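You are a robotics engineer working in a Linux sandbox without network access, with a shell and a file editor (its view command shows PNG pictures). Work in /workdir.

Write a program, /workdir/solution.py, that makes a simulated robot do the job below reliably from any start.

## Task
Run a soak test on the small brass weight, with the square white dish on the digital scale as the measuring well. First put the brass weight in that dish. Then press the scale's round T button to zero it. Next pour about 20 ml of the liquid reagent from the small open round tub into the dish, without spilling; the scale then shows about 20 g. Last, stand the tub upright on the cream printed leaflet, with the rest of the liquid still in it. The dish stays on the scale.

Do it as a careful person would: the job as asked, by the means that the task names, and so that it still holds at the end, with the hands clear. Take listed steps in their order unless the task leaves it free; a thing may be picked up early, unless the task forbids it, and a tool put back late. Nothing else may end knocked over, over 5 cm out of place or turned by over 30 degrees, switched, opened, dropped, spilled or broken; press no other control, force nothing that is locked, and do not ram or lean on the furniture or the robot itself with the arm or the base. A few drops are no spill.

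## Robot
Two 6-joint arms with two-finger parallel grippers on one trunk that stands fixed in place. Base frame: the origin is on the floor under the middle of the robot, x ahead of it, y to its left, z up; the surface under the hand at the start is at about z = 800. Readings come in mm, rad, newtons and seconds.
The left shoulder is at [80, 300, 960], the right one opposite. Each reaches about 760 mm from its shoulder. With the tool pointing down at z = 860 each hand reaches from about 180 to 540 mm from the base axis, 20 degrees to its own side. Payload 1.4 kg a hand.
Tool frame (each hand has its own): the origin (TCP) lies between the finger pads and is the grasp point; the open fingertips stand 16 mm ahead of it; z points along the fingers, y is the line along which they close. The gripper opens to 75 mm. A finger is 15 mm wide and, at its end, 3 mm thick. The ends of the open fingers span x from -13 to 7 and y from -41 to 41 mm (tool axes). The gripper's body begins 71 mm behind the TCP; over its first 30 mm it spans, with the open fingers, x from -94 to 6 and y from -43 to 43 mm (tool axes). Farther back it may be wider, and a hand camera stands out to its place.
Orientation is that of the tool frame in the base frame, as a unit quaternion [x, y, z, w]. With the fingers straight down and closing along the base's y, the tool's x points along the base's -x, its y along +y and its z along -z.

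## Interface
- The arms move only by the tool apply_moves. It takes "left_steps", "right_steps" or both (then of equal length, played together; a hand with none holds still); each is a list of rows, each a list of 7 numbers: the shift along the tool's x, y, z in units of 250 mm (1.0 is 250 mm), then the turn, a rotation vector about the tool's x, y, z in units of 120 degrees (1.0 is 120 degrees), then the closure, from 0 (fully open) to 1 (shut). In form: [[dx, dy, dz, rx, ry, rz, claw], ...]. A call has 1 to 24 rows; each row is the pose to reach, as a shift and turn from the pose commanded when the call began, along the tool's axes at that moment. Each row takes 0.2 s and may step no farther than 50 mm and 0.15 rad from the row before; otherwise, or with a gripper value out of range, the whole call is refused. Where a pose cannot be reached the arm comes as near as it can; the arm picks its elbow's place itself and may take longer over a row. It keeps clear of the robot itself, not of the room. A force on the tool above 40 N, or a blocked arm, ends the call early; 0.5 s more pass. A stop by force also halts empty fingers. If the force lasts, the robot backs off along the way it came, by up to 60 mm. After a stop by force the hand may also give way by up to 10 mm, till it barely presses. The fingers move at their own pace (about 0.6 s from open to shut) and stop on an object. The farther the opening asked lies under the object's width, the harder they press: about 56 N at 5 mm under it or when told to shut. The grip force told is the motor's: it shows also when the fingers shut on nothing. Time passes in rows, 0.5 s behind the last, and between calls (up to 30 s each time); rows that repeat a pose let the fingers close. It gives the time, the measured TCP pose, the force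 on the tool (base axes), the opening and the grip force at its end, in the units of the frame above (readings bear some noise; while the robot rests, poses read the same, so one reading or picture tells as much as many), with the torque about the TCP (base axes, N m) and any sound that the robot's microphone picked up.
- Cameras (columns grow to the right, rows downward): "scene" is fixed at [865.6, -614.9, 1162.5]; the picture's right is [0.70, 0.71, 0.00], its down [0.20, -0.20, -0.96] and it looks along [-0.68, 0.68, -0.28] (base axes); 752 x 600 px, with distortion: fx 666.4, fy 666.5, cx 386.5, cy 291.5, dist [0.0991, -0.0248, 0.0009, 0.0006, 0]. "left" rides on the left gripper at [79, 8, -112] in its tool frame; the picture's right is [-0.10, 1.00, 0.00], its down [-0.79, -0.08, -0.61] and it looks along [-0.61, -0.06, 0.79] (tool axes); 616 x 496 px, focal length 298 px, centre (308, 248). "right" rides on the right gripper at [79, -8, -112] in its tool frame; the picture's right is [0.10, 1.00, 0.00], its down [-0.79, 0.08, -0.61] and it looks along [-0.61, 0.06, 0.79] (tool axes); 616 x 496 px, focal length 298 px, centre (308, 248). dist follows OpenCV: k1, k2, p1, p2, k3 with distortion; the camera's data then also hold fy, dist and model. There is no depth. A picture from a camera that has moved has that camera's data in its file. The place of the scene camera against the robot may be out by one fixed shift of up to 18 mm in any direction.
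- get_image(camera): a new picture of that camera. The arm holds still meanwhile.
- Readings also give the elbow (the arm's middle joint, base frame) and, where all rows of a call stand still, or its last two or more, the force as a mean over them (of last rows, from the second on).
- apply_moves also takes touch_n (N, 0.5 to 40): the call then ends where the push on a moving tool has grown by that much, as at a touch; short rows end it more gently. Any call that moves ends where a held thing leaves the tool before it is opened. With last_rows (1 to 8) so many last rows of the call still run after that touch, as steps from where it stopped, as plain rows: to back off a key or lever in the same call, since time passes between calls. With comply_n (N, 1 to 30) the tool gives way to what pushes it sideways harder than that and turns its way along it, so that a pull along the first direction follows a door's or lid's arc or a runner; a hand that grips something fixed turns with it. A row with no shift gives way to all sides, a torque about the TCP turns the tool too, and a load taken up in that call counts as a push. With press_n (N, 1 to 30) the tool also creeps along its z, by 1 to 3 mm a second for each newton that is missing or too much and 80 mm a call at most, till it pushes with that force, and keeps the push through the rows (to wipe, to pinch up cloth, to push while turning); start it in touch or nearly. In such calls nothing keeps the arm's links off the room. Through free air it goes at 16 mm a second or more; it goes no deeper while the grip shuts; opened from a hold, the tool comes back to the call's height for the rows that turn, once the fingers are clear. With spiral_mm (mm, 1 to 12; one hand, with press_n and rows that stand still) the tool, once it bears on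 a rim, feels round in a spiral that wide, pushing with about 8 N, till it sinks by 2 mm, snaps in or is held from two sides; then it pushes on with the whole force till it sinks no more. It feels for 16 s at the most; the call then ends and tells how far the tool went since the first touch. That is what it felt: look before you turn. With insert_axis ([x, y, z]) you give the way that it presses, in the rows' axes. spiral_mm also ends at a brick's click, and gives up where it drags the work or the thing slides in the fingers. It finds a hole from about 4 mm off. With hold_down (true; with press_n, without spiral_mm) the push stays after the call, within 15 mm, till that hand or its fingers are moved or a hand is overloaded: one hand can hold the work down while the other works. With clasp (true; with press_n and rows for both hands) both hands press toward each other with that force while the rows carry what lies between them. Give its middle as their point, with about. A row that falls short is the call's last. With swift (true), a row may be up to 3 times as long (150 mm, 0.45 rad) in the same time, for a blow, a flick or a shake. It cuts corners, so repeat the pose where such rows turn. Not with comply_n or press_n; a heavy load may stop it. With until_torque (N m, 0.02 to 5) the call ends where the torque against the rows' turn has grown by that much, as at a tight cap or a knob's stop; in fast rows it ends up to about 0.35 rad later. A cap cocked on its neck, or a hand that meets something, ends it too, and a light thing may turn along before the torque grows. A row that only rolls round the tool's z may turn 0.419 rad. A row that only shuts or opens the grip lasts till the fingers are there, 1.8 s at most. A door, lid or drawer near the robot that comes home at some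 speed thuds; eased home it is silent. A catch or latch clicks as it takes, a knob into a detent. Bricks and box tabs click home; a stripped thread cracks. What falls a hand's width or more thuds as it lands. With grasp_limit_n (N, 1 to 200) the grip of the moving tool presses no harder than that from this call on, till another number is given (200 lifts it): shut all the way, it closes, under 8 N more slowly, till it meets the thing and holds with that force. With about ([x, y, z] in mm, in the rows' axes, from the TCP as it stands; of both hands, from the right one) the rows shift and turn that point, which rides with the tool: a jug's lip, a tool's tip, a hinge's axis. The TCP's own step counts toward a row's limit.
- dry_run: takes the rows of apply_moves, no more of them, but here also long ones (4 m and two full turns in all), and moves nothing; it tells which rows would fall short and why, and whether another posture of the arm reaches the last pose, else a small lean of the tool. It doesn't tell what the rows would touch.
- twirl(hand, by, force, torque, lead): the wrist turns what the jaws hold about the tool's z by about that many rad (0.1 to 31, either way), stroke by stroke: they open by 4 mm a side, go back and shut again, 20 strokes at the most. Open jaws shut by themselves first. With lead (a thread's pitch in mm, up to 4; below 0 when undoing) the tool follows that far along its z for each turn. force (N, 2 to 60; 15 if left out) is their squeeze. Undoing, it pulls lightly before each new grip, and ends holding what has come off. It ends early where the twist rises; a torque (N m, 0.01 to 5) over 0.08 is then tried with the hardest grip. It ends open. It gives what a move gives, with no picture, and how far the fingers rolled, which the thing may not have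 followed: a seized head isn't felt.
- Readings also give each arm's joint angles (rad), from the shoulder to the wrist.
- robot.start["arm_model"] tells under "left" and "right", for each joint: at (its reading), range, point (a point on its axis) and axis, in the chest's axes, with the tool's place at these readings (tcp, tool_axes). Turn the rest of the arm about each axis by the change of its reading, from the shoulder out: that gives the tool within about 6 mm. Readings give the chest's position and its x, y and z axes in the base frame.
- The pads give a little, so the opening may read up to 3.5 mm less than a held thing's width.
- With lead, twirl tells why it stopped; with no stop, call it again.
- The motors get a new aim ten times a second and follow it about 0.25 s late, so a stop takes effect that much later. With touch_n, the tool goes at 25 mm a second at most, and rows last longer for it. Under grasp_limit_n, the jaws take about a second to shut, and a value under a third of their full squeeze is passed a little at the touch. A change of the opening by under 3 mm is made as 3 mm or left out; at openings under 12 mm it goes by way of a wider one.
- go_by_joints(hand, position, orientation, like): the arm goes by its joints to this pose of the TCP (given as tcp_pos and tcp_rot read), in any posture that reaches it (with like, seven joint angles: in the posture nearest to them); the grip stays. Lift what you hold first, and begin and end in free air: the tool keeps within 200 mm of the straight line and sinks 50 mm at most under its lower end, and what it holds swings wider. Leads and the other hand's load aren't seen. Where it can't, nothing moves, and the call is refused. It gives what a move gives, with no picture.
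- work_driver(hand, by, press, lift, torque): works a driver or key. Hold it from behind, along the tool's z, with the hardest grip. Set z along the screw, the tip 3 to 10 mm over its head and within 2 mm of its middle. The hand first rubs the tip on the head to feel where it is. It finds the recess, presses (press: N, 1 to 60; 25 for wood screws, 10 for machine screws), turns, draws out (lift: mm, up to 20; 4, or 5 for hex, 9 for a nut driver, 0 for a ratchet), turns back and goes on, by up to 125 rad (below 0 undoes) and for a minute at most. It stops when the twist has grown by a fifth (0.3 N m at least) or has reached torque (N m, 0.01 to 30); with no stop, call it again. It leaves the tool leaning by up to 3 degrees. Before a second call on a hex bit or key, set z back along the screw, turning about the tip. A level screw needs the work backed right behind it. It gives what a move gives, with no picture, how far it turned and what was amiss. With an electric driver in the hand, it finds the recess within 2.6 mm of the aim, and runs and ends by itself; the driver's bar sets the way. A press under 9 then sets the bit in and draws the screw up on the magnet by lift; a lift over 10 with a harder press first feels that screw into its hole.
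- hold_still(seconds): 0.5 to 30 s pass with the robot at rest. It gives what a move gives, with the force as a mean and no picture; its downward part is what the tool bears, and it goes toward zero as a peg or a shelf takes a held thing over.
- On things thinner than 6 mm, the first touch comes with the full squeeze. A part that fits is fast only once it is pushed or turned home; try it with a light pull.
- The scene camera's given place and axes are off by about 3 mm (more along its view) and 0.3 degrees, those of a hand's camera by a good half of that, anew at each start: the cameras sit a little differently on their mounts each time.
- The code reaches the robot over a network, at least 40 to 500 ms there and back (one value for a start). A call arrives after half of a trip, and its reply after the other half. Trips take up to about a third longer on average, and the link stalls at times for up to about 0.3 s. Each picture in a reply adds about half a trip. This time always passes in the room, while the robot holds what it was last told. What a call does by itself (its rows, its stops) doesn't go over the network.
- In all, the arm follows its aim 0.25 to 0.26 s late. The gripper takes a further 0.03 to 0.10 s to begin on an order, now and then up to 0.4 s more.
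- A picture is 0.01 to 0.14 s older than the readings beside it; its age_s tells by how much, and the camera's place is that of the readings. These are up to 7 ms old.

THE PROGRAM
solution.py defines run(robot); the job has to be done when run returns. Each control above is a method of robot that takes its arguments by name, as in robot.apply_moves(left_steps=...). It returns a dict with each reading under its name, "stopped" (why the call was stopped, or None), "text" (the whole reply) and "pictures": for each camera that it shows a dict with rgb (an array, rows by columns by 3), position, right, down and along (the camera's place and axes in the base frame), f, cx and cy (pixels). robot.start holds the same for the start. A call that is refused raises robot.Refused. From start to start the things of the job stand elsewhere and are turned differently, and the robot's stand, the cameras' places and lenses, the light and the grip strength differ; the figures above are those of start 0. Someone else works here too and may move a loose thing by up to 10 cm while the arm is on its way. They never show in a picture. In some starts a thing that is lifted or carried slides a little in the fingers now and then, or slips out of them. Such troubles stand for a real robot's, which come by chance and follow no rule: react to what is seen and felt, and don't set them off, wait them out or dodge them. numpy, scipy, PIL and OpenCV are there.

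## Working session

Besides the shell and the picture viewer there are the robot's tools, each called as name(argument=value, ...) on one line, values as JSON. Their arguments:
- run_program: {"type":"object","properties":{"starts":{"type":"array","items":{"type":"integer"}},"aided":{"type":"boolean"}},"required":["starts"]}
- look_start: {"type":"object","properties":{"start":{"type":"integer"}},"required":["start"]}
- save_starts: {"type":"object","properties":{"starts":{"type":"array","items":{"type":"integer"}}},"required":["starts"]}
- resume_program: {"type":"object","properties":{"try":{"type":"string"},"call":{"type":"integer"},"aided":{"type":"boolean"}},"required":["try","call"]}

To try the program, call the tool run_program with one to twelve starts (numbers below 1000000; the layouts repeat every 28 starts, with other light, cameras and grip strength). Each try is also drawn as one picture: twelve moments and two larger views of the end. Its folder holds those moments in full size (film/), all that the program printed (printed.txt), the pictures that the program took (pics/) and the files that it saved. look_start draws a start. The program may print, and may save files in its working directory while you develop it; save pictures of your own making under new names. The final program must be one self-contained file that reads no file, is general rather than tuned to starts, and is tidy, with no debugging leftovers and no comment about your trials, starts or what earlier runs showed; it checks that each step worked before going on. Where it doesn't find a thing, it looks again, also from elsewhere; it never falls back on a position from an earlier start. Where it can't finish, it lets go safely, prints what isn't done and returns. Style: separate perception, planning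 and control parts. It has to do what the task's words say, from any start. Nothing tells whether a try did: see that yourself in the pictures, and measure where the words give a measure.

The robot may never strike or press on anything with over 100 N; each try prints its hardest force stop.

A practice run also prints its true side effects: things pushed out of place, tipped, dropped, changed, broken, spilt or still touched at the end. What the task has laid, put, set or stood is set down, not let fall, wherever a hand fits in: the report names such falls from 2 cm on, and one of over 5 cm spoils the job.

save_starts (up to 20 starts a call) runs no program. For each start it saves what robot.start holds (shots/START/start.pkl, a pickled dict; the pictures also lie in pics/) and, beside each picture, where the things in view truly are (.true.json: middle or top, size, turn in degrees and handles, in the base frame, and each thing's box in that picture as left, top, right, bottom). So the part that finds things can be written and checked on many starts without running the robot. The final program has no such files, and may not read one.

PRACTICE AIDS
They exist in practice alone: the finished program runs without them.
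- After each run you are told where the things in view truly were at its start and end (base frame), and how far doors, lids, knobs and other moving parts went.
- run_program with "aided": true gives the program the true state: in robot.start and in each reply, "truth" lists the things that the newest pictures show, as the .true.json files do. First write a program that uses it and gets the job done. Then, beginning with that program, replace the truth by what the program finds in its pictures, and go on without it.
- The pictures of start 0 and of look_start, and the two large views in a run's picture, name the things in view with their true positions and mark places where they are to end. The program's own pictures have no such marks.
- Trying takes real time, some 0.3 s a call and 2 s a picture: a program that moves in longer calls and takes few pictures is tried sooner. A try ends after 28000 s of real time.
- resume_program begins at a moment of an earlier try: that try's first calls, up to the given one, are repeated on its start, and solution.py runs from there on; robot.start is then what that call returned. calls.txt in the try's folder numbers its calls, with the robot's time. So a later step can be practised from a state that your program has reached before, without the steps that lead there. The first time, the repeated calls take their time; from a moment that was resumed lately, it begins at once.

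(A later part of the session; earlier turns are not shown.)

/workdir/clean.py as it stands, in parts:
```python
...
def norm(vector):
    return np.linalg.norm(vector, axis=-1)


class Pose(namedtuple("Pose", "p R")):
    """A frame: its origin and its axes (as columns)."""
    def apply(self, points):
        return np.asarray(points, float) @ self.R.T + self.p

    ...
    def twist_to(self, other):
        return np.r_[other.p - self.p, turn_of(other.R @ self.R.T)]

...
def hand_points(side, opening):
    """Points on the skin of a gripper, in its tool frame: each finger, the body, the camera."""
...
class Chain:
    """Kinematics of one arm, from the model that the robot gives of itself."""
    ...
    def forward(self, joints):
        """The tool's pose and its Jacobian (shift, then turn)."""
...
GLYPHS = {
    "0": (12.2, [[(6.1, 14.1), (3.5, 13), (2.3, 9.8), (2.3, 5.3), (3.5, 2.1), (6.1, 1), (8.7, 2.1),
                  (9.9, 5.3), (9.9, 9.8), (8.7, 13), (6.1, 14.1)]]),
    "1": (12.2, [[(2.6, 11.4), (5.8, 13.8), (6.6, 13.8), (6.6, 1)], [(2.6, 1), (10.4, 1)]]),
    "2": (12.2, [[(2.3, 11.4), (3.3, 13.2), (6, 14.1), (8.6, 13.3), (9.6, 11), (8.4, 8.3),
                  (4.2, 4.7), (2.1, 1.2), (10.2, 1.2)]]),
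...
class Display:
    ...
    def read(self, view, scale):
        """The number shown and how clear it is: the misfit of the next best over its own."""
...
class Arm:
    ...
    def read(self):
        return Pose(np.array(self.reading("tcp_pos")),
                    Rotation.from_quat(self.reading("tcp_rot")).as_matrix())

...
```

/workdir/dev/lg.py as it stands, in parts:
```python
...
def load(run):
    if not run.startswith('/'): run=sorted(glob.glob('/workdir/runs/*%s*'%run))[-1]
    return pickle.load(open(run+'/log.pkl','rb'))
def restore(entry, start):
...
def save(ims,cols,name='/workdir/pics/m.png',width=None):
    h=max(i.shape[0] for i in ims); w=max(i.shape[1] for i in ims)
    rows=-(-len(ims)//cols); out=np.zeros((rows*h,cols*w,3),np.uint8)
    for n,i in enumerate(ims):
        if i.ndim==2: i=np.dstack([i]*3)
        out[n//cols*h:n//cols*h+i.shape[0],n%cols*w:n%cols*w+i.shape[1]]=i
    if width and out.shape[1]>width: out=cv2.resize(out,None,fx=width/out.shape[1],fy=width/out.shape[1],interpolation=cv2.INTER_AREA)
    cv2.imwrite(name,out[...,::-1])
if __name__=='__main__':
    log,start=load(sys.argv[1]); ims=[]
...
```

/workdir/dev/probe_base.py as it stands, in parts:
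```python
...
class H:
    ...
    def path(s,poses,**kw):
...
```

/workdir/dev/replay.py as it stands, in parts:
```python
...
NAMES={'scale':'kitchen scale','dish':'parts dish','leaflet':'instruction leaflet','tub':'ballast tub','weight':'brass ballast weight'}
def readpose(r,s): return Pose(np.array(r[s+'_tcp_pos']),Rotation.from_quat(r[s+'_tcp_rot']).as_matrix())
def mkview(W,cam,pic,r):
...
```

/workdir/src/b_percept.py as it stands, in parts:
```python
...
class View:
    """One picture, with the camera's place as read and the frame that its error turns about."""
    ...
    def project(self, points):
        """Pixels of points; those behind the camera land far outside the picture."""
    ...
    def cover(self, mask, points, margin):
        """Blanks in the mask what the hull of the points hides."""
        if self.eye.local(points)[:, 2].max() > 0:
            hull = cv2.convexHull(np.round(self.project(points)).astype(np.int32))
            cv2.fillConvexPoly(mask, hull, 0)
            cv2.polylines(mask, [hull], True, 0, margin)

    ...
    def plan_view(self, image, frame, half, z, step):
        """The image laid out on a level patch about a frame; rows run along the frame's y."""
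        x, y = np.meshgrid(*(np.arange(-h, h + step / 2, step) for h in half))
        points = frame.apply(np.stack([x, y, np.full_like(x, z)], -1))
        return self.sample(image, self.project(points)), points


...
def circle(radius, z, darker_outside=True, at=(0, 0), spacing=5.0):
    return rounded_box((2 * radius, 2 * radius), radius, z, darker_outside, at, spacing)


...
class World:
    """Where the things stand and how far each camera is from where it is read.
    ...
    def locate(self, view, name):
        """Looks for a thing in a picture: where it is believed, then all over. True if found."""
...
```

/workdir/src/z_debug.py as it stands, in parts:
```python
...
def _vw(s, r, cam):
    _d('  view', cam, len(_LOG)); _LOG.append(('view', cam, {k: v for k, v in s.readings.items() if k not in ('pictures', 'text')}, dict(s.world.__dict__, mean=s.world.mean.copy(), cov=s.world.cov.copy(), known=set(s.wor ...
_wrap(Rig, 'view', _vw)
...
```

```bash
cd /workdir; cat > dev/fr.py <<'EOF'
from lg import *
import matplotlib; matplotlib.use('Agg'); import matplotlib.pyplot as plt
EOF
cd dev; python3 fr.py 2>&1 | tail -1; cat > fr.py <<'EOF'
from lg import *
def data(pat):
    out=[]
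    for run in sorted(glob.glob('/workdir/runs/'+pat)):
        try: mv=pickle.load(open(run+'/moves.pkl','rb'))
        except Exception: continue
        log,start=load(run); ch={s:S.Chain(start,s) for s in S.SIDES}
        for side,(a0,r0,q0),aims,k,stop,r1,q1,F,nl,clock in mv:
            def lag(q,r,a):
                J=ch[side].forward(q)[1]; return np.linalg.solve(J,S.Pose(*r).twist_to(S.Pose(*a)))
            out.append(dict(run=run[-8:],side=side,q0=q0,q1=q1,l0=lag(q0,r0,a0),l1=lag(q1,r1,aims[-1]),n=len(aims),k=k,stop=stop,F=F,load=nl,clock=clock,cond=np.linalg.cond(ch[side].forward(q1)[1]*np.array([1,1,1,200,200,200])[:,None])))
    return out
if __name__=='__main__':
    D=[d for d in data(sys.argv[1]) if not d['stop'] and not d['k'] and not (d['run'].endswith('129') and d['clock']>130)]
    ims=[]
    for j in range(6):
        im=np.full((400,500,3),255,np.uint8); cv2.line(im,(250,0),(250,400),(0,0,0)); 
        for y in range(-30,31,10): cv2.line(im,(0,200-y*6),(500,200-y*6),(200,200,200) if y else (0,0,0))
        for x in (-300,-100,-30,-10,10,30,100,300): cv2.line(im,(int(250+np.arcsinh(x/4)*42),0),(int(250+np.arcsinh(x/4)*42),400),(220,220,220))
        for d in D:
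            x=(d['q1'][j]-d['q0'][j])*1e3; y=d['l1'][j]*1e3
            cv2.circle(im,(int(250+np.arcsinh(x/4)*42),int(np.clip(200-y*6,0,399))),2,(255,0,0) if d['load']>10 else (0,0,255) if d['side']=='left' else (0,160,0),-1)
        cv2.putText(im,'j%d'%j,(5,20),0,.7,(0,0,0),2); ims.append(im)
    save(ims,3)
EOF
python3 fr.py '0*'
```

```text
ModuleNotFoundError: No module named 'matplotlib'
```

View /workdir/pics/m.png

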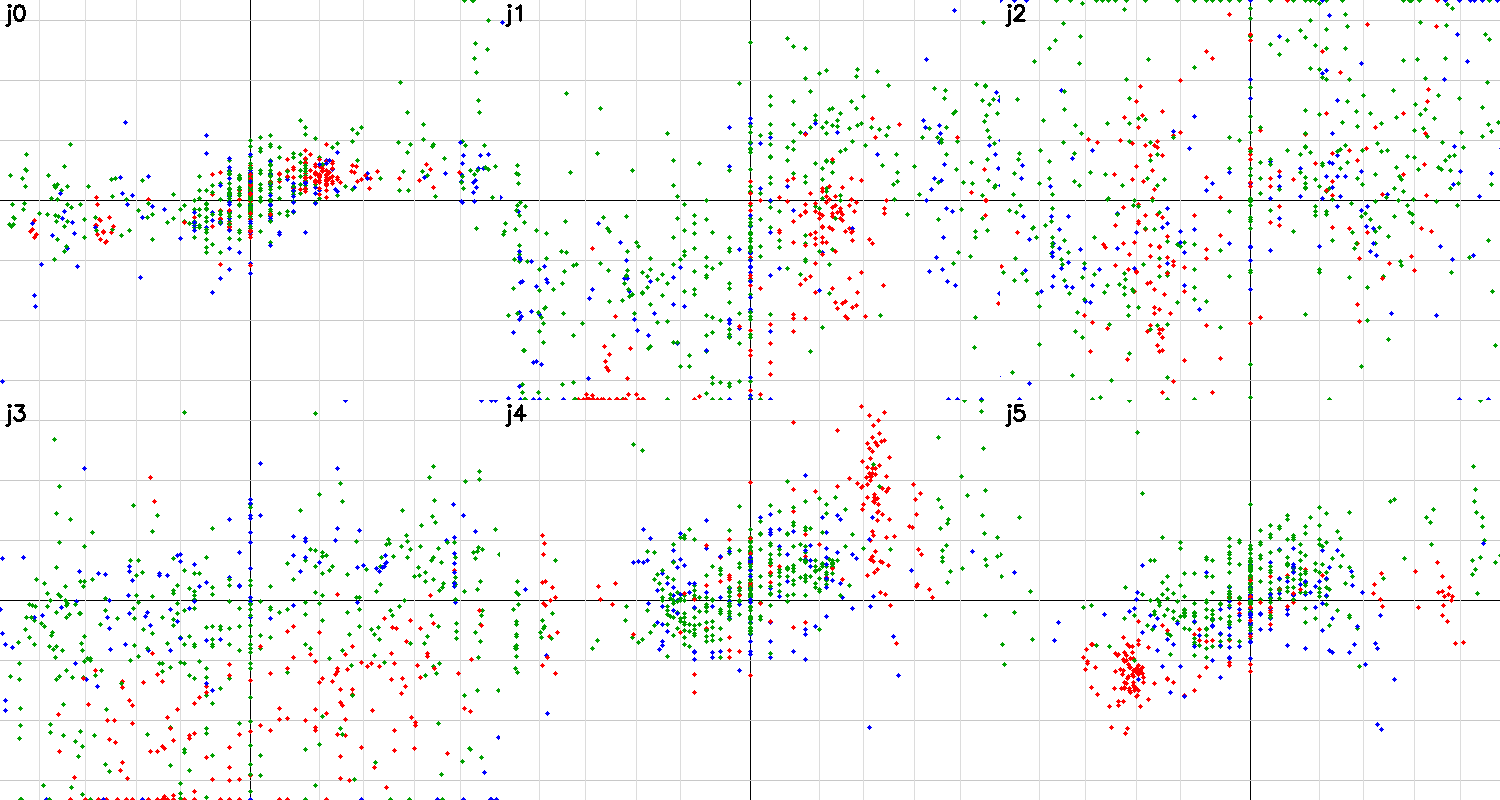

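```bash
cd /workdir/dev; python3 - <<'EOF'
s=open('fr.py').read()
s=s.replace("out.append(dict(","out.append(dict(ns=ns[side],").replace("        for side,(a0","        ns={'left':0,'right':0}\n        for side,(a0").replace("    return out","            ns[side]+=bool(stop)\n    return out").replace("if not d['stop'] and","if d['ns']==0 and not d['stop'] and")
open('fr.py','w').write(s)
EOF
python3 fr.py '0*'; python3 - <<'EOF'
from fr import *
D=data('0*'); print(set(__import__('re').sub(r'\d+','N',d['stop']) for d in D if d['stop']))
EOF
grep -v -e 'saw ' -e ' view ' ../runs/010_start118/debug.txt | awk '/^336.2/{f=1} f' | head -5 | cut -c1-150;  grep -E 'saw left tub' ../runs/010_start118/debug.txt | cut -c1-50 | uniq | tail -22 | awk '{printf "%s %s %s| ", $4,$5,$6}'
```

```text
{'stopped in row N (left hand): the held thing left the tool; the commanded pose is now the measured one', "stopped in row N (left hand): the force on the tool changed by as much as was asked; the commanded pose now lies on the row's line, as far along as the tool got", "stopped in row N (right hand): the force on the tool changed by as much as was asked; the commanded pose now lies on the row's line, as far along as the tool got"}
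336.2 move left [520.7  14.  869.4] left [ 0.3 -0.4  0.6] [ 0. -0.  0.] w 64.0 q3 1.74 F [0.1, 0.1, -4.1]
   stop stopped in row 5 (left hand): the held thing left the tool; the commanded pose is now the  [530.7  -2.  890.5] [-1.2, 1.7, -0.7]
SETBACK the left hand was stopped in row 5 (left hand): the held thing left the tool; the commanded pose is now the measured one
340.7 move right [ 335.6 -210.3 1090. ] left [-4.3  3.4 -0.8] [-0.7  0.2 -0.3] w 0.0 q3 1.45 F [0.0, -0.1, -2.5]
   pour (array([ 568.6, -144.4]), np.float64(-41.643858028834885), -86.0)
0.76/1.00 [501.4 98.| 0.87/1.00 [502.8 95.2]| 0.97/1.00 [503.1 94.8]| 0.90/1.00 [503.2 94.6]| 0.96/0.91 [503.1 94.6]| 0.94/1.00 [530.3 10.2]| 1.00/1.00 [530.4 10.3]| 0.97/1.00 [530.3 10.2]| 0.82/0.90 [530.4 10.1]| 0.94/1.00 [526.9 10.1]| 1.00/1.00 [527.1 10.2]| 0.97/1.00 [527. 10.]| 0.93/0.89 [527. 10.]| 0.86/1.00 [681. 88.4]| 
```

View /workdir/pics/m.png

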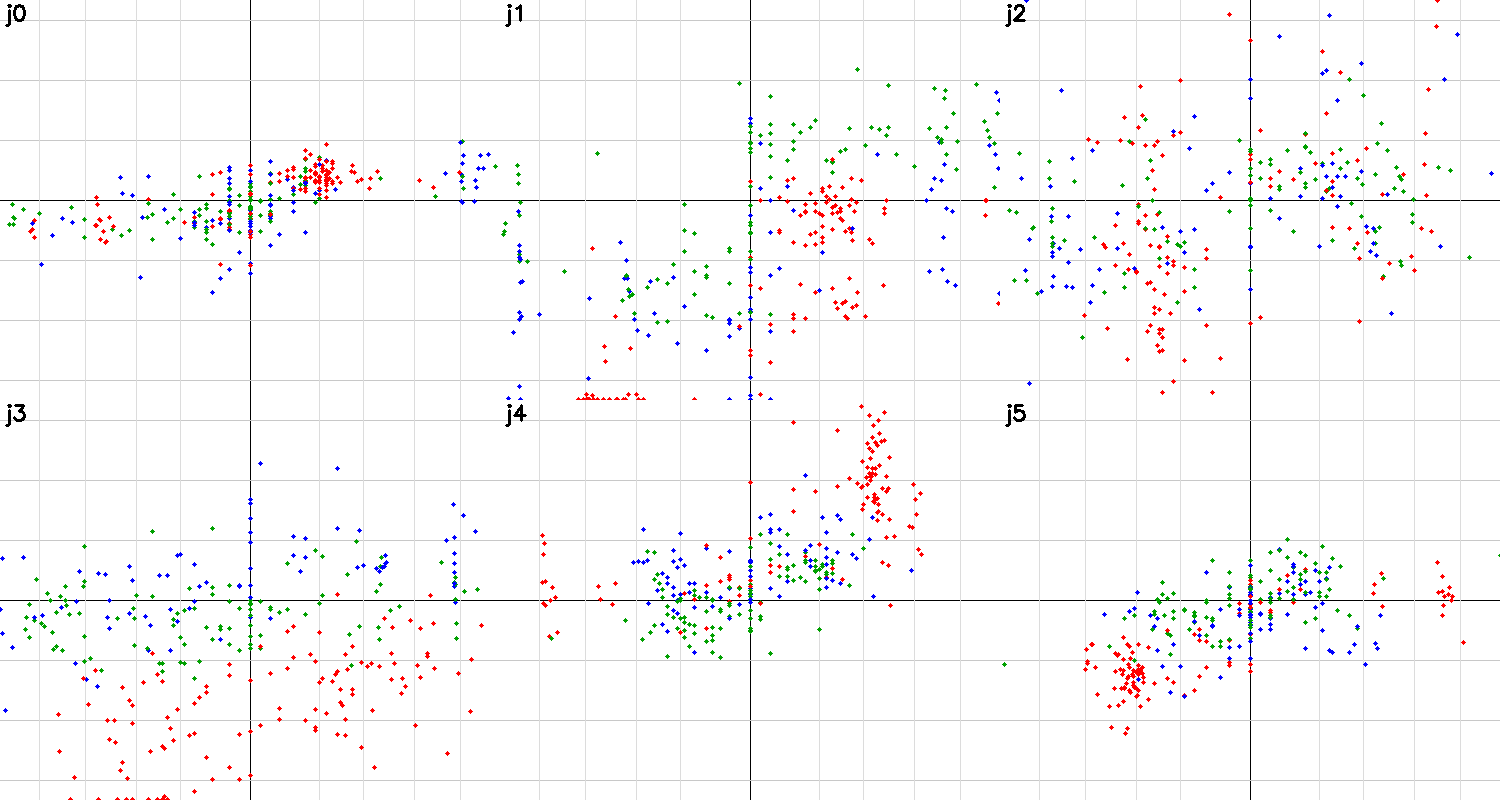

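```bash
cd /workdir/dev; python3 - <<'EOF'
from fr import *
np.set_printoptions(precision=0,linewidth=220,formatter={'float':lambda x:'%5.0f'%x})
D=[d for d in data('010_start141') if d['side']=='left' and d['ns']==0]
for d in D[:62]:
    print('%5.0f n%2d L%2d'%(d['clock'],d['n'],d['load']),'dq',(d['q1']-d['q0'])*1e3,'l0',d['l0']*1e3,'l1',d['l1']*1e3, 'q3 %.2f q5 %.2f'%(d['q1'][2],d['q1'][4]))
EOF
```

```text
    6 n 5 L 0 dq [    2   -31  -224   262     0     0] l0 [   -1     2    -2     3    -0    -1] l1 [   -1   -20    -3     3     0     1] q3 1.40 q5 1.58
   13 n 8 L 0 dq [  305  -500    58    50   -11     8] l0 [   -1   -19    -3     4     0     1] l1 [   -0    -2   -19     7    -2     1] q3 1.46 q5 1.57
  137 n14 L 0 dq [  431   759  -384  -729    38    14] l0 [    2    -1   -14     6     2     3] l1 [    3    17   -31     7     1    -9] q3 1.07 q5 1.60
  140 n10 L 0 dq [ -355   -91   185   253   -22    -1] l0 [    3    17   -31     7     1    -9] l1 [   -4   -16    -8    16    -1    -3] q3 1.26 q5 1.58
  142 n 1 L 0 dq [    0     0     0     0     0     0] l0 [   -4   -16    -8    16    -1    -3] l1 [   -4   -16    -8    16    -0    -2] q3 1.26 q5 1.58
  145 n 9 L 0 dq [  -26  -483  1161 -1262    12   -19] l0 [   -4   -16    -8    16    -0    -2] l1 [   -3   -20     4    -4     2    -4] q3 2.42 q5 1.59
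  146 n 2 L 0 dq [    2    -9    16   -11    -7     6] l0 [   -3   -20     4    -4     2    -4] l1 [   -3   -18    -1    -4    -9     3] q3 2.44 q5 1.58
  147 n 2 L 0 dq [   -2     5    -6    -1    -7    -1] l0 [   -3   -18    -1    -4    -9     3] l1 [   -0    -2   -18     2    -1    -8] q3 2.43 q5 1.58
  149 n 6 L 0 dq [    7   150   -89   -60    12    -4] l0 [   -0    -2   -18     2    -1    -8] l1 [    3     2   -17    -3     4    -4] q3 2.34 q5 1.59
  152 n 9 L 0 dq [    2   213  -157   -63   -10     5] l0 [    3     2   -17    -3     4    -4] l1 [    1    -1   -14     4     1     6] q3 2.18 q5 1.58
  154 n 3 L 0 dq [   -7    -2     6     7    17     4] l0 [    1    -1   -14     4     1     6] l1 [   -4   -20     1    10     3     3] q3 2.19 q5 1.60
  156 n 3 L 0 dq [    5     2     3    -5   -14    -2] l0 [   -4   -20     1    10     3     3] l1 [    2   -22    -3     3    -5   -10] q3 2.19 q5 1.58
  157 n 3 L 0 dq [   -7    -5   -14     7    -3    -7] l0 [    2   -22    -3     3    -5   -10] l1 [   -2   -25   -11     7     0    -4] q3 2.18 q5 1.58
  158 n 4 L 0 dq [    7     2    14   -14     8     7] l0 [   -2   -25   -11     7     0    -4] l1 [    3    -5     2     4     6     3] q3 2.19 q5 1.59
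  160 n 1 L 0 dq [    0     0     0     0     4     4] l0 [    3    -5     2     4     6     3] l1 [    2    -5     1     5     1     0] q3 2.19 q5 1.59
  165 n11 L32 dq [    0   -65   -19   117     1     0] l0 [    2    -5     1     5     1     0] l1 [    1   -33   -18    -5    -1    -1] q3 2.17 q5 1.59
  180 n 3 L32 dq [    0   -36   -19    59    -1     0] l0 [    2   -32   -18    -3     2    -1] l1 [    1   -32   -19    -5     1     1] q3 2.15 q5 1.59
  185 n24 L32 dq [  292   558 -1077   491   -74   -47] l0 [    1   -32   -19    -5     1     1] l1 [    5    -0   -29    -4     2    -9] q3 1.08 q5 1.52
  189 n 2 L32 dq [    6    18   -16    10    18    -6] l0 [    5    -1   -27    -5     2    -9] l1 [    2     2   -32    -5     3    -5] q3 1.06 q5 1.54
  191 n 7 L32 dq [   22    17   -59    63    89   -85] l0 [    2     2   -32    -5     3    -5] l1 [    5    -3   -21   -11    12    -7] q3 1.00 q5 1.62
  195 n 8 L32 dq [   34    11   -37    44   119   -96] l0 [    4    -3   -22   -10    11    -9] l1 [    2     1   -27   -11     8   -10] q3 0.96 q5 1.74
  198 n 4 L32 dq [    5    14   -17     5    29   -32] l0 [    2     2   -27   -11     7   -10] l1 [    5    -1   -25   -10    15   -14] q3 0.95 q5 1.77
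  201 n 4 L32 dq [   16     7   -17    16    47   -41] l0 [    5    -2   -25   -10    15   -14] l1 [    4    -2   -22   -12    14   -10] q3 0.93 q5 1.82
  207 n 3 L32 dq [   10     8   -18    15    39   -25] l0 [    3    -1   -26    -7    14    -9] l1 [    3     1   -24   -12    18   -13] q3 0.91 q5 1.86
  210 n 4 L32 dq [    9    18   -17     2    43   -37] l0 [    3     1   -23   -13    17   -13] l1 [    4    -3   -22   -12    16   -13] q3 0.89 q5 1.90
  213 n 4 L32 dq [   12     0    -4     4    34   -34] l0 [    5    -1   -28    -6    17   -15] l1 [    4     3   -32    -5    21   -15] q3 0.89 q5 1.94
  222 n 4 L32 dq [   12    17   -23     1    55   -41] l0 [    4     2   -30    -7    24   -15] l1 [    3    -1   -22    -8    13   -12] q3 0.86 q5 1.99
  230 n 3 L32 dq [    7     7    -5     4    30   -22] l0 [    2    -2   -21    -7    14    -9] l1 [    4    -1   -21   -11    16   -17] q3 0.86 q5 2.02
  234 n 4 L32 dq [   10    17   -16     0    38   -46] l0 [    3     1   -26    -6    15   -18] l1 [    4    -2   -22   -13    16   -18] q3 0.84 q5 2.06
  237 n 4 L32 dq [   11     5    -9   -18    35   -42] l0 [    4    -2   -23   -12    17   -17] l1 [    5     4   -27   -12    24   -12] q3 0.83 q5 2.09
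  240 n 4 L32 dq [   12    14   -12     5    51   -27] l0 [    5     4   -29   -10    23   -12] l1 [    3     7   -30    -4    21   -18] q3 0.82 q5 2.15
  245 n 4 L32 dq [    7    22   -16   -20    33   -49] l0 [    3     6   -29    -5    20   -18] l1 [    4     0   -25    -9    22   -12] q3 0.81 q5 2.18
  256 n 4 L32 dq [    8     4    -3    -2    37   -30] l0 [    3    -1   -26    -8    22   -12] l1 [    5     3   -26   -13    25   -16] q3 0.81 q5 2.21
  264 n 3 L32 dq [    9    13   -13   -16    29   -35] l0 [    4     2   -24   -13    24   -16] l1 [    5     2   -19   -14    23   -15] q3 0.79 q5 2.24
  272 n 3 L32 dq [    4     7    27    -7    16   -12] l0 [    4     0   -15   -17    23   -16] l1 [    4    -2   -20   -17    19   -14] q3 0.82 q5 2.26
  281 n 9 L32 dq [  -70   -83    47    49  -262   251] l0 [    3    -3   -16   -21    19   -14] l1 [   -3   -35   -13    -3     3     1] q3 0.86 q5 2.00
  284 n 8 L32 dq [  -72   -75    94   -42  -270   233] l0 [   -3   -35   -13    -3     3     1] l1 [   -3   -34    -9   -15    -1     2] q3 0.96 q5 1.73
  286 n 7 L32 dq [  -52   -30   100  -106  -196   172] l0 [   -3   -34    -9   -15    -1     2] l1 [   -4   -32   -12   -13    -5     6] q3 1.06 q5 1.53
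  292 n24 L32 dq [ -335    49  -102    36    56    46] l0 [   -4   -32   -12   -13    -5     6] l1 [   -3    -1   -19   -11    -1     4] q3 0.96 q5 1.59
  294 n 5 L32 dq [    2    24    55   -59   -10     0] l0 [   -3    -1   -19   -11    -1     4] l1 [   -2    -2   -11   -20    -5     3] q3 1.01 q5 1.58
  296 n 3 L32 dq [   -2    28     1   -25     3     1] l0 [   -2    -2   -11   -20    -5     3] l1 [   -2     3   -20   -14     6    -0] q3 1.01 q5 1.58
  298 n 2 L32 dq [    0    11     0    -5     2    -6] l0 [   -2     3   -20   -14     6    -0] l1 [   -2     2   -21   -15     5    -7] q3 1.01 q5 1.58
  300 n16 L32 dq [    2    10     0     5     0     0] l0 [   -2     2   -21   -15     5    -7] l1 [   -3    24    15   -90     5    -7] q3 1.01 q5 1.58
```

```bash
cd /workdir/dev; ls ../shots | head -3; ls ../shots/0; cat > ocr_data.py <<'EOF'
from lg import *
import os
def patch(v,scale):
    frame=S.Pose(scale.apply([*S.DISPLAY_AT,0]),scale.R); P=[frame,(29.5,13.0),S.SCALE_TOP+.3,.5]
    free=v.plan_view(v.free,*P)[0][:,10:-10].mean()
    rgb=v.plan_view(v.rgb.astype(np.float32),*P)[0]
    px=v.project(frame.apply([[0,0,S.SCALE_TOP],[1,0,S.SCALE_TOP],[0,1,S.SCALE_TOP]])); J=(px[1:]-px[0]).T
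    return dict(rgb=rgb,J=J,free=free)
F='/workdir/dev/ocr.pkl'
if __name__=='__main__':
    D=pickle.load(open(F,'rb')) if os.path.exists(F) else {}
    for run in sorted(glob.glob('/workdir/runs/*/log.pkl')):
        run=os.path.dirname(run); name=os.path.basename(run)
        if any(k[0]==name for k in D): continue
        log,start=load(run); last=None
        for i,e in enumerate(log):
            if e[0]=='ink' and log[i-1][0]=='view':
                if e[2][0]==0 and last==0 and i%5: continue
                last=e[2][0]
                w,v,rd=restore(log[i-1],start); w.locate(v,'scale')
                D[name,i]=dict(patch(v,w.frame('scale')),cam=e[1],label=e[2][0])
    for s in range(40):
        if ('shot',s) in D: continue
        st=pickle.load(open('/workdir/shots/%d/start.pkl'%s,'rb')); w=S.World({k:S.Chain(st,k) for k in S.SIDES})
        v=S.View('scene',st['pictures']['scene'])
        for side in S.SIDES:
            pose=S.Pose(np.array(st[side+'_tcp_pos']),S.Rotation.from_quat(st[side+'_tcp_rot']).as_matrix())
            for part in S.hand_points(side,75): v.cover(v.free,pose.apply(part),5)
        D['shot',s]=dict(patch(v,w.frame('scale')),cam='scene',label=30) if w.locate(v,'scale') else None
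    pickle.dump(D,open(F,'wb')); print(len(D))
    ims=[]
    for k,d in D.items():
        if d is None: continue
        im=np.ascontiguousarray(d['rgb'][::-1].clip(0,255).astype(np.uint8)); cv2.putText(im,str(d['label']),(0,10),0,.4,(255,0,0)); ims.append(im)
    save(ims,12)
EOF
python3 ocr_data.py
```

```text
0
1
10
pics
start.pklTraceback (most recent call last):
  File "/workdir/dev/ocr_data.py", line 15, in <module>
    log,start=load(run); last=None
    ^^^^^^^^^
ValueError: too many values to unpack (expected 2)
```

View /workdir/pics/m.png

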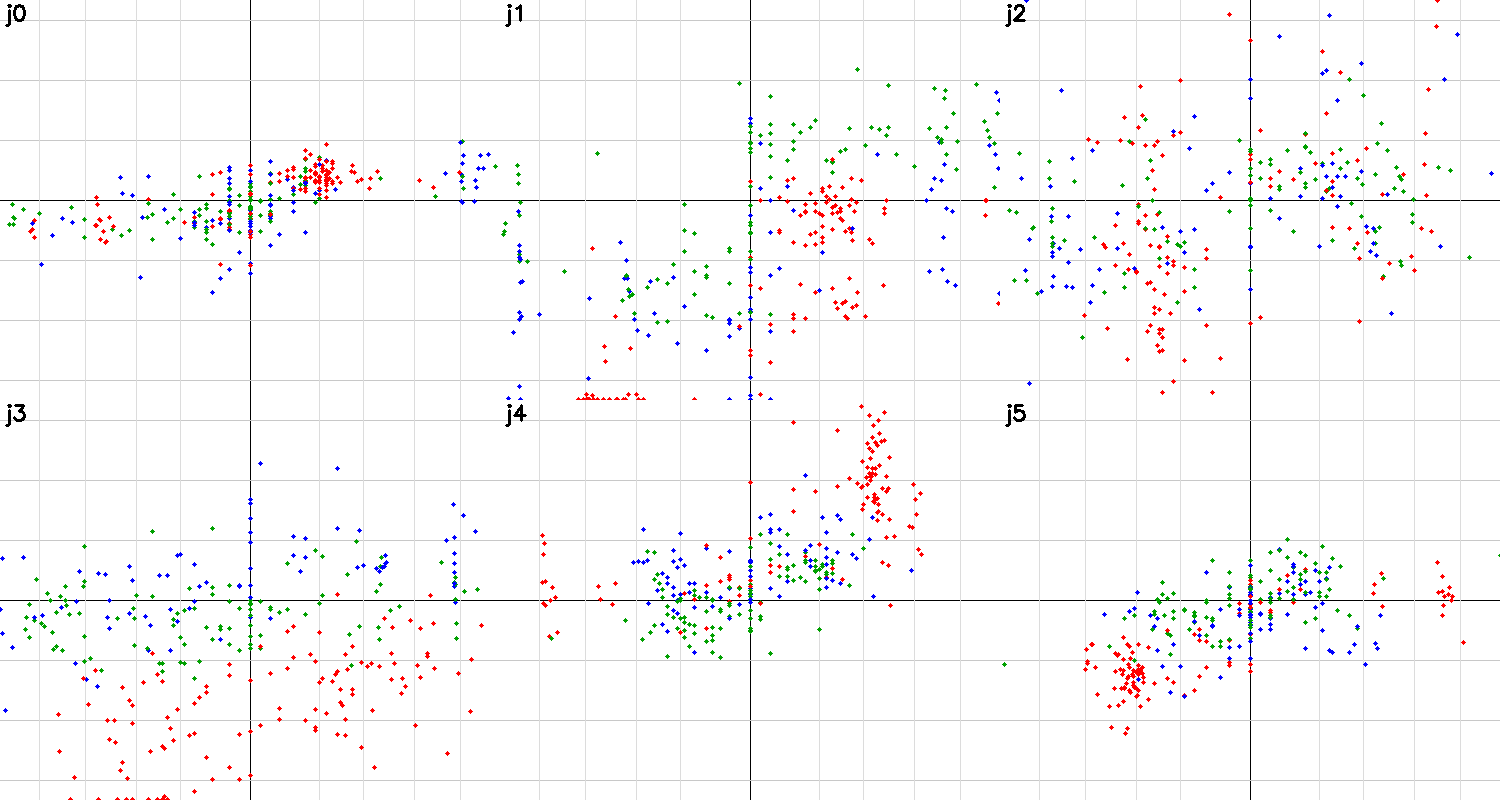

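```bash
cd /workdir/dev; sed -i 's/if any(k\[0\]==name for k in D): continue/if name<"008" or any(k[0]==name for k in D): continue/' ocr_data.py; python3 ocr_data.py
```

```text
140
```

View /workdir/pics/m.png

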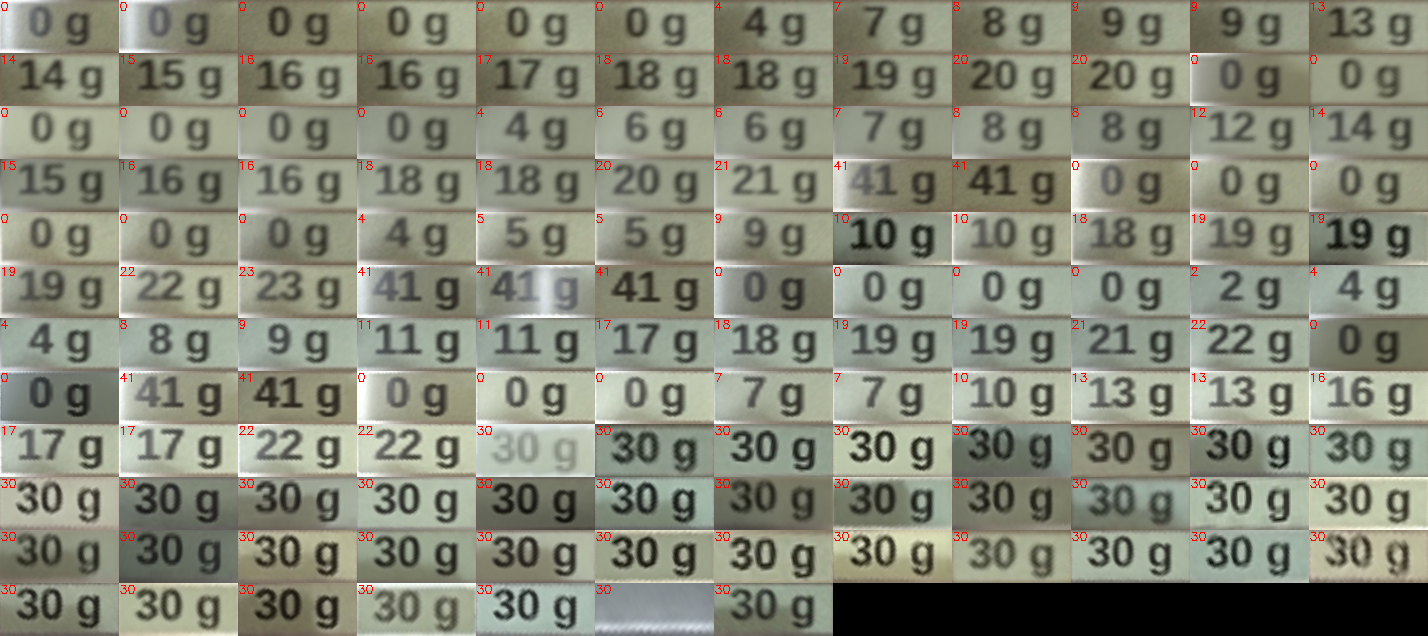

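```bash
cd /workdir/dev; cat > ocr_fit.py <<'EOF'
from lg import *
D=pickle.load(open('ocr.pkl','rb'))
print('no scale',[k for k,d in D.items() if d is None])
D={k:d for k,d in D.items() if d and d['label'] is not None}
X,Y=np.meshgrid(np.arange(-29.5,29.6,.5),np.arange(-13,13.1,.5)); P=np.stack([X,Y],-1)
G={c:[w,[np.array(s,float) for s in st]] for c,(w,st) in S.GLYPHS.items()}
def ink(d):
    g=cv2.GaussianBlur(d['rgb'][...,1],(0,0),.5); disc=cv2.getStructuringElement(cv2.MORPH_ELLIPSE,(19,19))
    return cv2.morphologyEx(g,cv2.MORPH_BLACKHAT,disc)
def kern(J,s):
    C=np.linalg.inv(J.T@J)*s*s/.25+.25*np.eye(2); k=np.stack(np.meshgrid(np.arange(-8,9),np.arange(-8,9)),-1)
    K=np.exp(-.5*np.einsum('...i,ij,...j',k,np.linalg.inv(C),k)); return (K/K.sum()).astype(np.float32)
gx,gy=np.meshgrid(np.arange(-4,17,.25),np.arange(-8,19,.25)); GP=np.stack([gx,gy],-1)
def cell(strokes,W):
    dist=np.full(gx.shape,9.)
    for s in strokes:
        for a,b in zip(s,s[1:]):
            t=np.clip(((GP-a)@(b-a))/((b-a)@(b-a)+1e-9),0,1); dist=np.minimum(dist,np.linalg.norm(GP-a-t[...,None]*(b-a),axis=-1))
    return np.clip(.5+(W/2-dist)/.5,0,1).astype(np.float32)
def put(c,x,y): return cv2.remap(c,((X-x+4)/.25).astype(np.float32),((Y-y+8)/.25).astype(np.float32),cv2.INTER_LINEAR)
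def layout(t):
    x=-sum(G[c][0] for c in t)/2
    for c in t: yield c,x; x+=G[c][0]
M=(slice(4,-4),slice(4,-4))
def ncc(a,b): a=a[M]-a[M].mean(); b=b[M]-b[M].mean(); return (a*b).sum()/np.sqrt((a*a).sum()*(b*b).sum())
W=2.6
for d in D.values(): d['ink']=ink(d); d['p']=np.array([0,-5.4,.9]); d['t']='%d g'%d['label']
def model(d,cells,p): return cv2.filter2D(sum(put(cells[c],x+p[0],p[1]) for c,x in layout(d['t'])),-1,kern(d['J'],p[2]))
from scipy.optimize import minimize
G0={c:[s.copy() for s in g[1]] for c,g in G.items()}
for it in range(4):
    cells={c:cell(g[1],W) for c,g in G.items()}
    for d in D.values():
        r=minimize(lambda p:-ncc(model(d,cells,p),d['ink']),d['p'],method='Nelder-Mead',options=dict(xatol=.03,fatol=1e-4,initial_simplex=d['p']+np.r_[[[0,0,0]],np.eye(3)*.3])); d['p']=r.x; d['c']=-r.fun
    cs=np.array([d['c'] for d in D.values()]); print(it,'ncc',np.percentile(cs,[2,10,50,90]).round(3),'p',np.percentile([d['p'] for d in D.values() if d['c']>.8],[2,50,98],axis=0).T.tolist().__repr__()[:0],np.percentile([d['p'] for d in D.values() if d['c']>.8],[2,50,98],axis=0).T.ravel())
    if it==0: print('bad',[k for k,d in D.items() if d['c']<.8])
    good=[d for d in D.values() if d['c']>.85]
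    print(' W',[(w,round(float(np.mean([ncc(model(d,cc,d['p']),d['ink']) for d in good])),4)) for w in (2.3,2.6,2.9) for cc in [{c:cell(g[1],w) for c,g in G.items()}]])
    for c in '0123456789g':
        ds=[d for d in good if c in d['t']]; st=G[c][1]; flat=np.concatenate([s.ravel() for s in st]); f0=np.concatenate([s.ravel() for s in G0[c]])
        def un(f): return [a.reshape(-1,2) for a in np.split(f,np.cumsum([s.size for s in st])[:-1])]
        dc=[(cell(un(flat+.2*e),W)-cell(un(flat-.2*e),W))/.4 for e in np.eye(len(flat))]
        H=np.zeros((len(flat),)*2); g=np.zeros(len(flat))
        for d in ds:
            m=model(d,cells,d['p']); A=np.c_[m[M].ravel(),np.ones(m[M].size)]; a=np.linalg.lstsq(A,d['ink'][M].ravel(),rcond=None)[0]
            res=(d['ink'][M].ravel()-A@a)/a[0]; K=kern(d['J'],d['p'][2])
            Jm=np.stack([cv2.filter2D(sum(put(e,x+d['p'][0],d['p'][1]) for cc,x in layout(d['t']) if cc==c),-1,K)[M].ravel() for e in dc],1)
            H+=Jm.T@Jm/len(ds); g+=Jm.T@res/len(ds)
        lam=.25; flat=flat+np.linalg.solve(H+lam*np.eye(len(flat))*2,g+lam*(f0-flat)); G[c][1]=un(flat); cells[c]=cell(G[c][1],W)
for c in '0123456789g': print(repr(c),[[tuple(p) for p in s.round(1).tolist()] for s in G[c][1]])
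pickle.dump(G,open('glyphs.pkl','wb'))
save([cv2.resize((255-255*cells[c][::-1]).astype(np.uint8),None,fx=1.5,fy=1.5) for c in '0123456789g'],11)
EOF
OMP_NUM_THREADS=1 python3 ocr_fit.py
```

```text
no scale [('shot', 0)]
0 ncc [0.9  0.93 0.95 0.96] p  [-0.35  0.55  0.93 -5.99 -4.85 -4.25 -0.75  0.72  0.94]
bad [('shot', 38)]
 W [(2.3, 0.9499), (2.6, 0.9509), (2.9, 0.9483)]
1 ncc [0.92 0.95 0.97 0.98] p  [-0.36  0.58  0.95 -5.96 -4.86 -4.27 -0.74  0.7   0.91]
 W [(2.3, 0.9643), (2.6, 0.9651), (2.9, 0.9621)]
2 ncc [0.92 0.95 0.97 0.98] p  [-0.37  0.57  0.96 -5.96 -4.86 -4.25 -0.74  0.7   0.91]
 W [(2.3, 0.9648), (2.6, 0.9657), (2.9, 0.9626)]
3 ncc [0.92 0.95 0.97 0.98] p  [-0.37  0.58  0.97 -5.96 -4.87 -4.25 -0.74  0.69  0.91]
 W [(2.3, 0.9655), (2.6, 0.9663), (2.9, 0.9632)]
'0' [[(6.0, 14.0), (3.3, 13.0), (2.4, 9.9), (2.4, 5.1), (3.4, 2.0), (6.0, 1.0), (8.8, 2.0), (9.8, 5.2), (9.8, 9.9), (8.8, 13.0), (6.2, 14.0)]]
'1' [[(2.8, 12.2), (5.9, 13.5), (6.8, 13.7), (6.7, 1.3)], [(3.1, 1.3), (10.2, 1.2)]]
'2' [[(2.4, 12.0), (3.4, 13.1), (6.0, 13.8), (8.6, 13.2), (10.1, 10.9), (8.5, 8.2), (4.2, 4.6), (2.1, 1.6), (10.2, 1.1)]]
'3' [[(2.4, 12.0), (3.5, 13.4), (6.0, 14.1), (8.9, 13.3), (9.9, 11.2), (8.1, 8.1), (5.7, 7.6), (8.2, 7.2), (10.3, 4.3), (9.1, 1.7), (6.0, 1.0), (3.3, 1.8), (2.2, 3.3)]]
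'4' [[(8.5, 1.1), (8.7, 13.9), (7.2, 13.7), (1.4, 5.0), (1.6, 4.6), (10.7, 4.0)]]
'5' [[(9.0, 14.2), (2.7, 13.6), (2.5, 8.2), (4.3, 8.5), (6.8, 8.5), (9.2, 7.6), (10.4, 5.0), (9.2, 2.0), (6.1, 1.0), (3.5, 1.7), (2.2, 2.6)]]
'6' [[(9.1, 12.9), (8.3, 13.5), (6.3, 13.9), (3.4, 12.9), (2.1, 9.2), (2.0, 5.8), (3.0, 2.3), (6.0, 1.0), (9.2, 2.0), (10.3, 5.1), (9.0, 7.4), (6.5, 8.2), (3.5, 7.9), (2.3, 5.6)]]
'7' [[(2.0, 14.1), (10.2, 13.7), (7.3, 8.8), (5.3, 5.0), (4.6, 1.2)]]
'8' [[(9.9, 11.1), (9.4, 12.3), (8.5, 13.0), (7.5, 13.9), (6.0, 13.6), (4.7, 13.9), (3.6, 13.1), (2.5, 12.4), (2.3, 11.1), (2.8, 10.0), (3.6, 8.9), (4.6, 8.1), (6.1, 8.2), (7.5, 8.2), (8.5, 9.1), (9.3, 10.0), (9.8, 11.1)], [(10.5, 4.4), (9.6, 5.6), (8.8, 6.7), (7.7, 7.7), (6.2, 7.6), (4.5, 7.6), (3.5, 6.6), (2.3, 5.6), (2.1, 4.4), (2.0, 2.8), (3.3, 2.0), (4.6, 1.2), (6.1, 1.0), (7.6, 1.2), (9.0, 1.8), (10.2, 2.8), (9.4, 4.3)]]
'9' [[(2.7, 2.1), (3.9, 1.5), (6.0, 1.1), (8.7, 2.2), (9.9, 6.0), (10.2, 9.3), (8.8, 12.8), (6.1, 13.9), (2.9, 12.9), (2.0, 10.1), (2.9, 7.4), (5.6, 6.5), (8.9, 7.0), (9.7, 9.6)]]
'g' [[(9.9, 5.9), (9.7, 7.7), (9.2, 9.6), (7.8, 10.2), (6.3, 10.5), (4.9, 10.3), (3.1, 9.8), (2.0, 7.6), (3.1, 5.9), (1.9, 4.2), (3.2, 2.2), (4.6, 1.7), (6.2, 1.1), (8.3, 1.8), (9.3, 2.2), (9.8, 4.0), (9.9, 5.9)], [(10.7, 10.4), (10.5, -0.0), (9.4, -2.5), (6.6, -3.4), (4.1, -3.0), (3.0, -2.4)]]
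```

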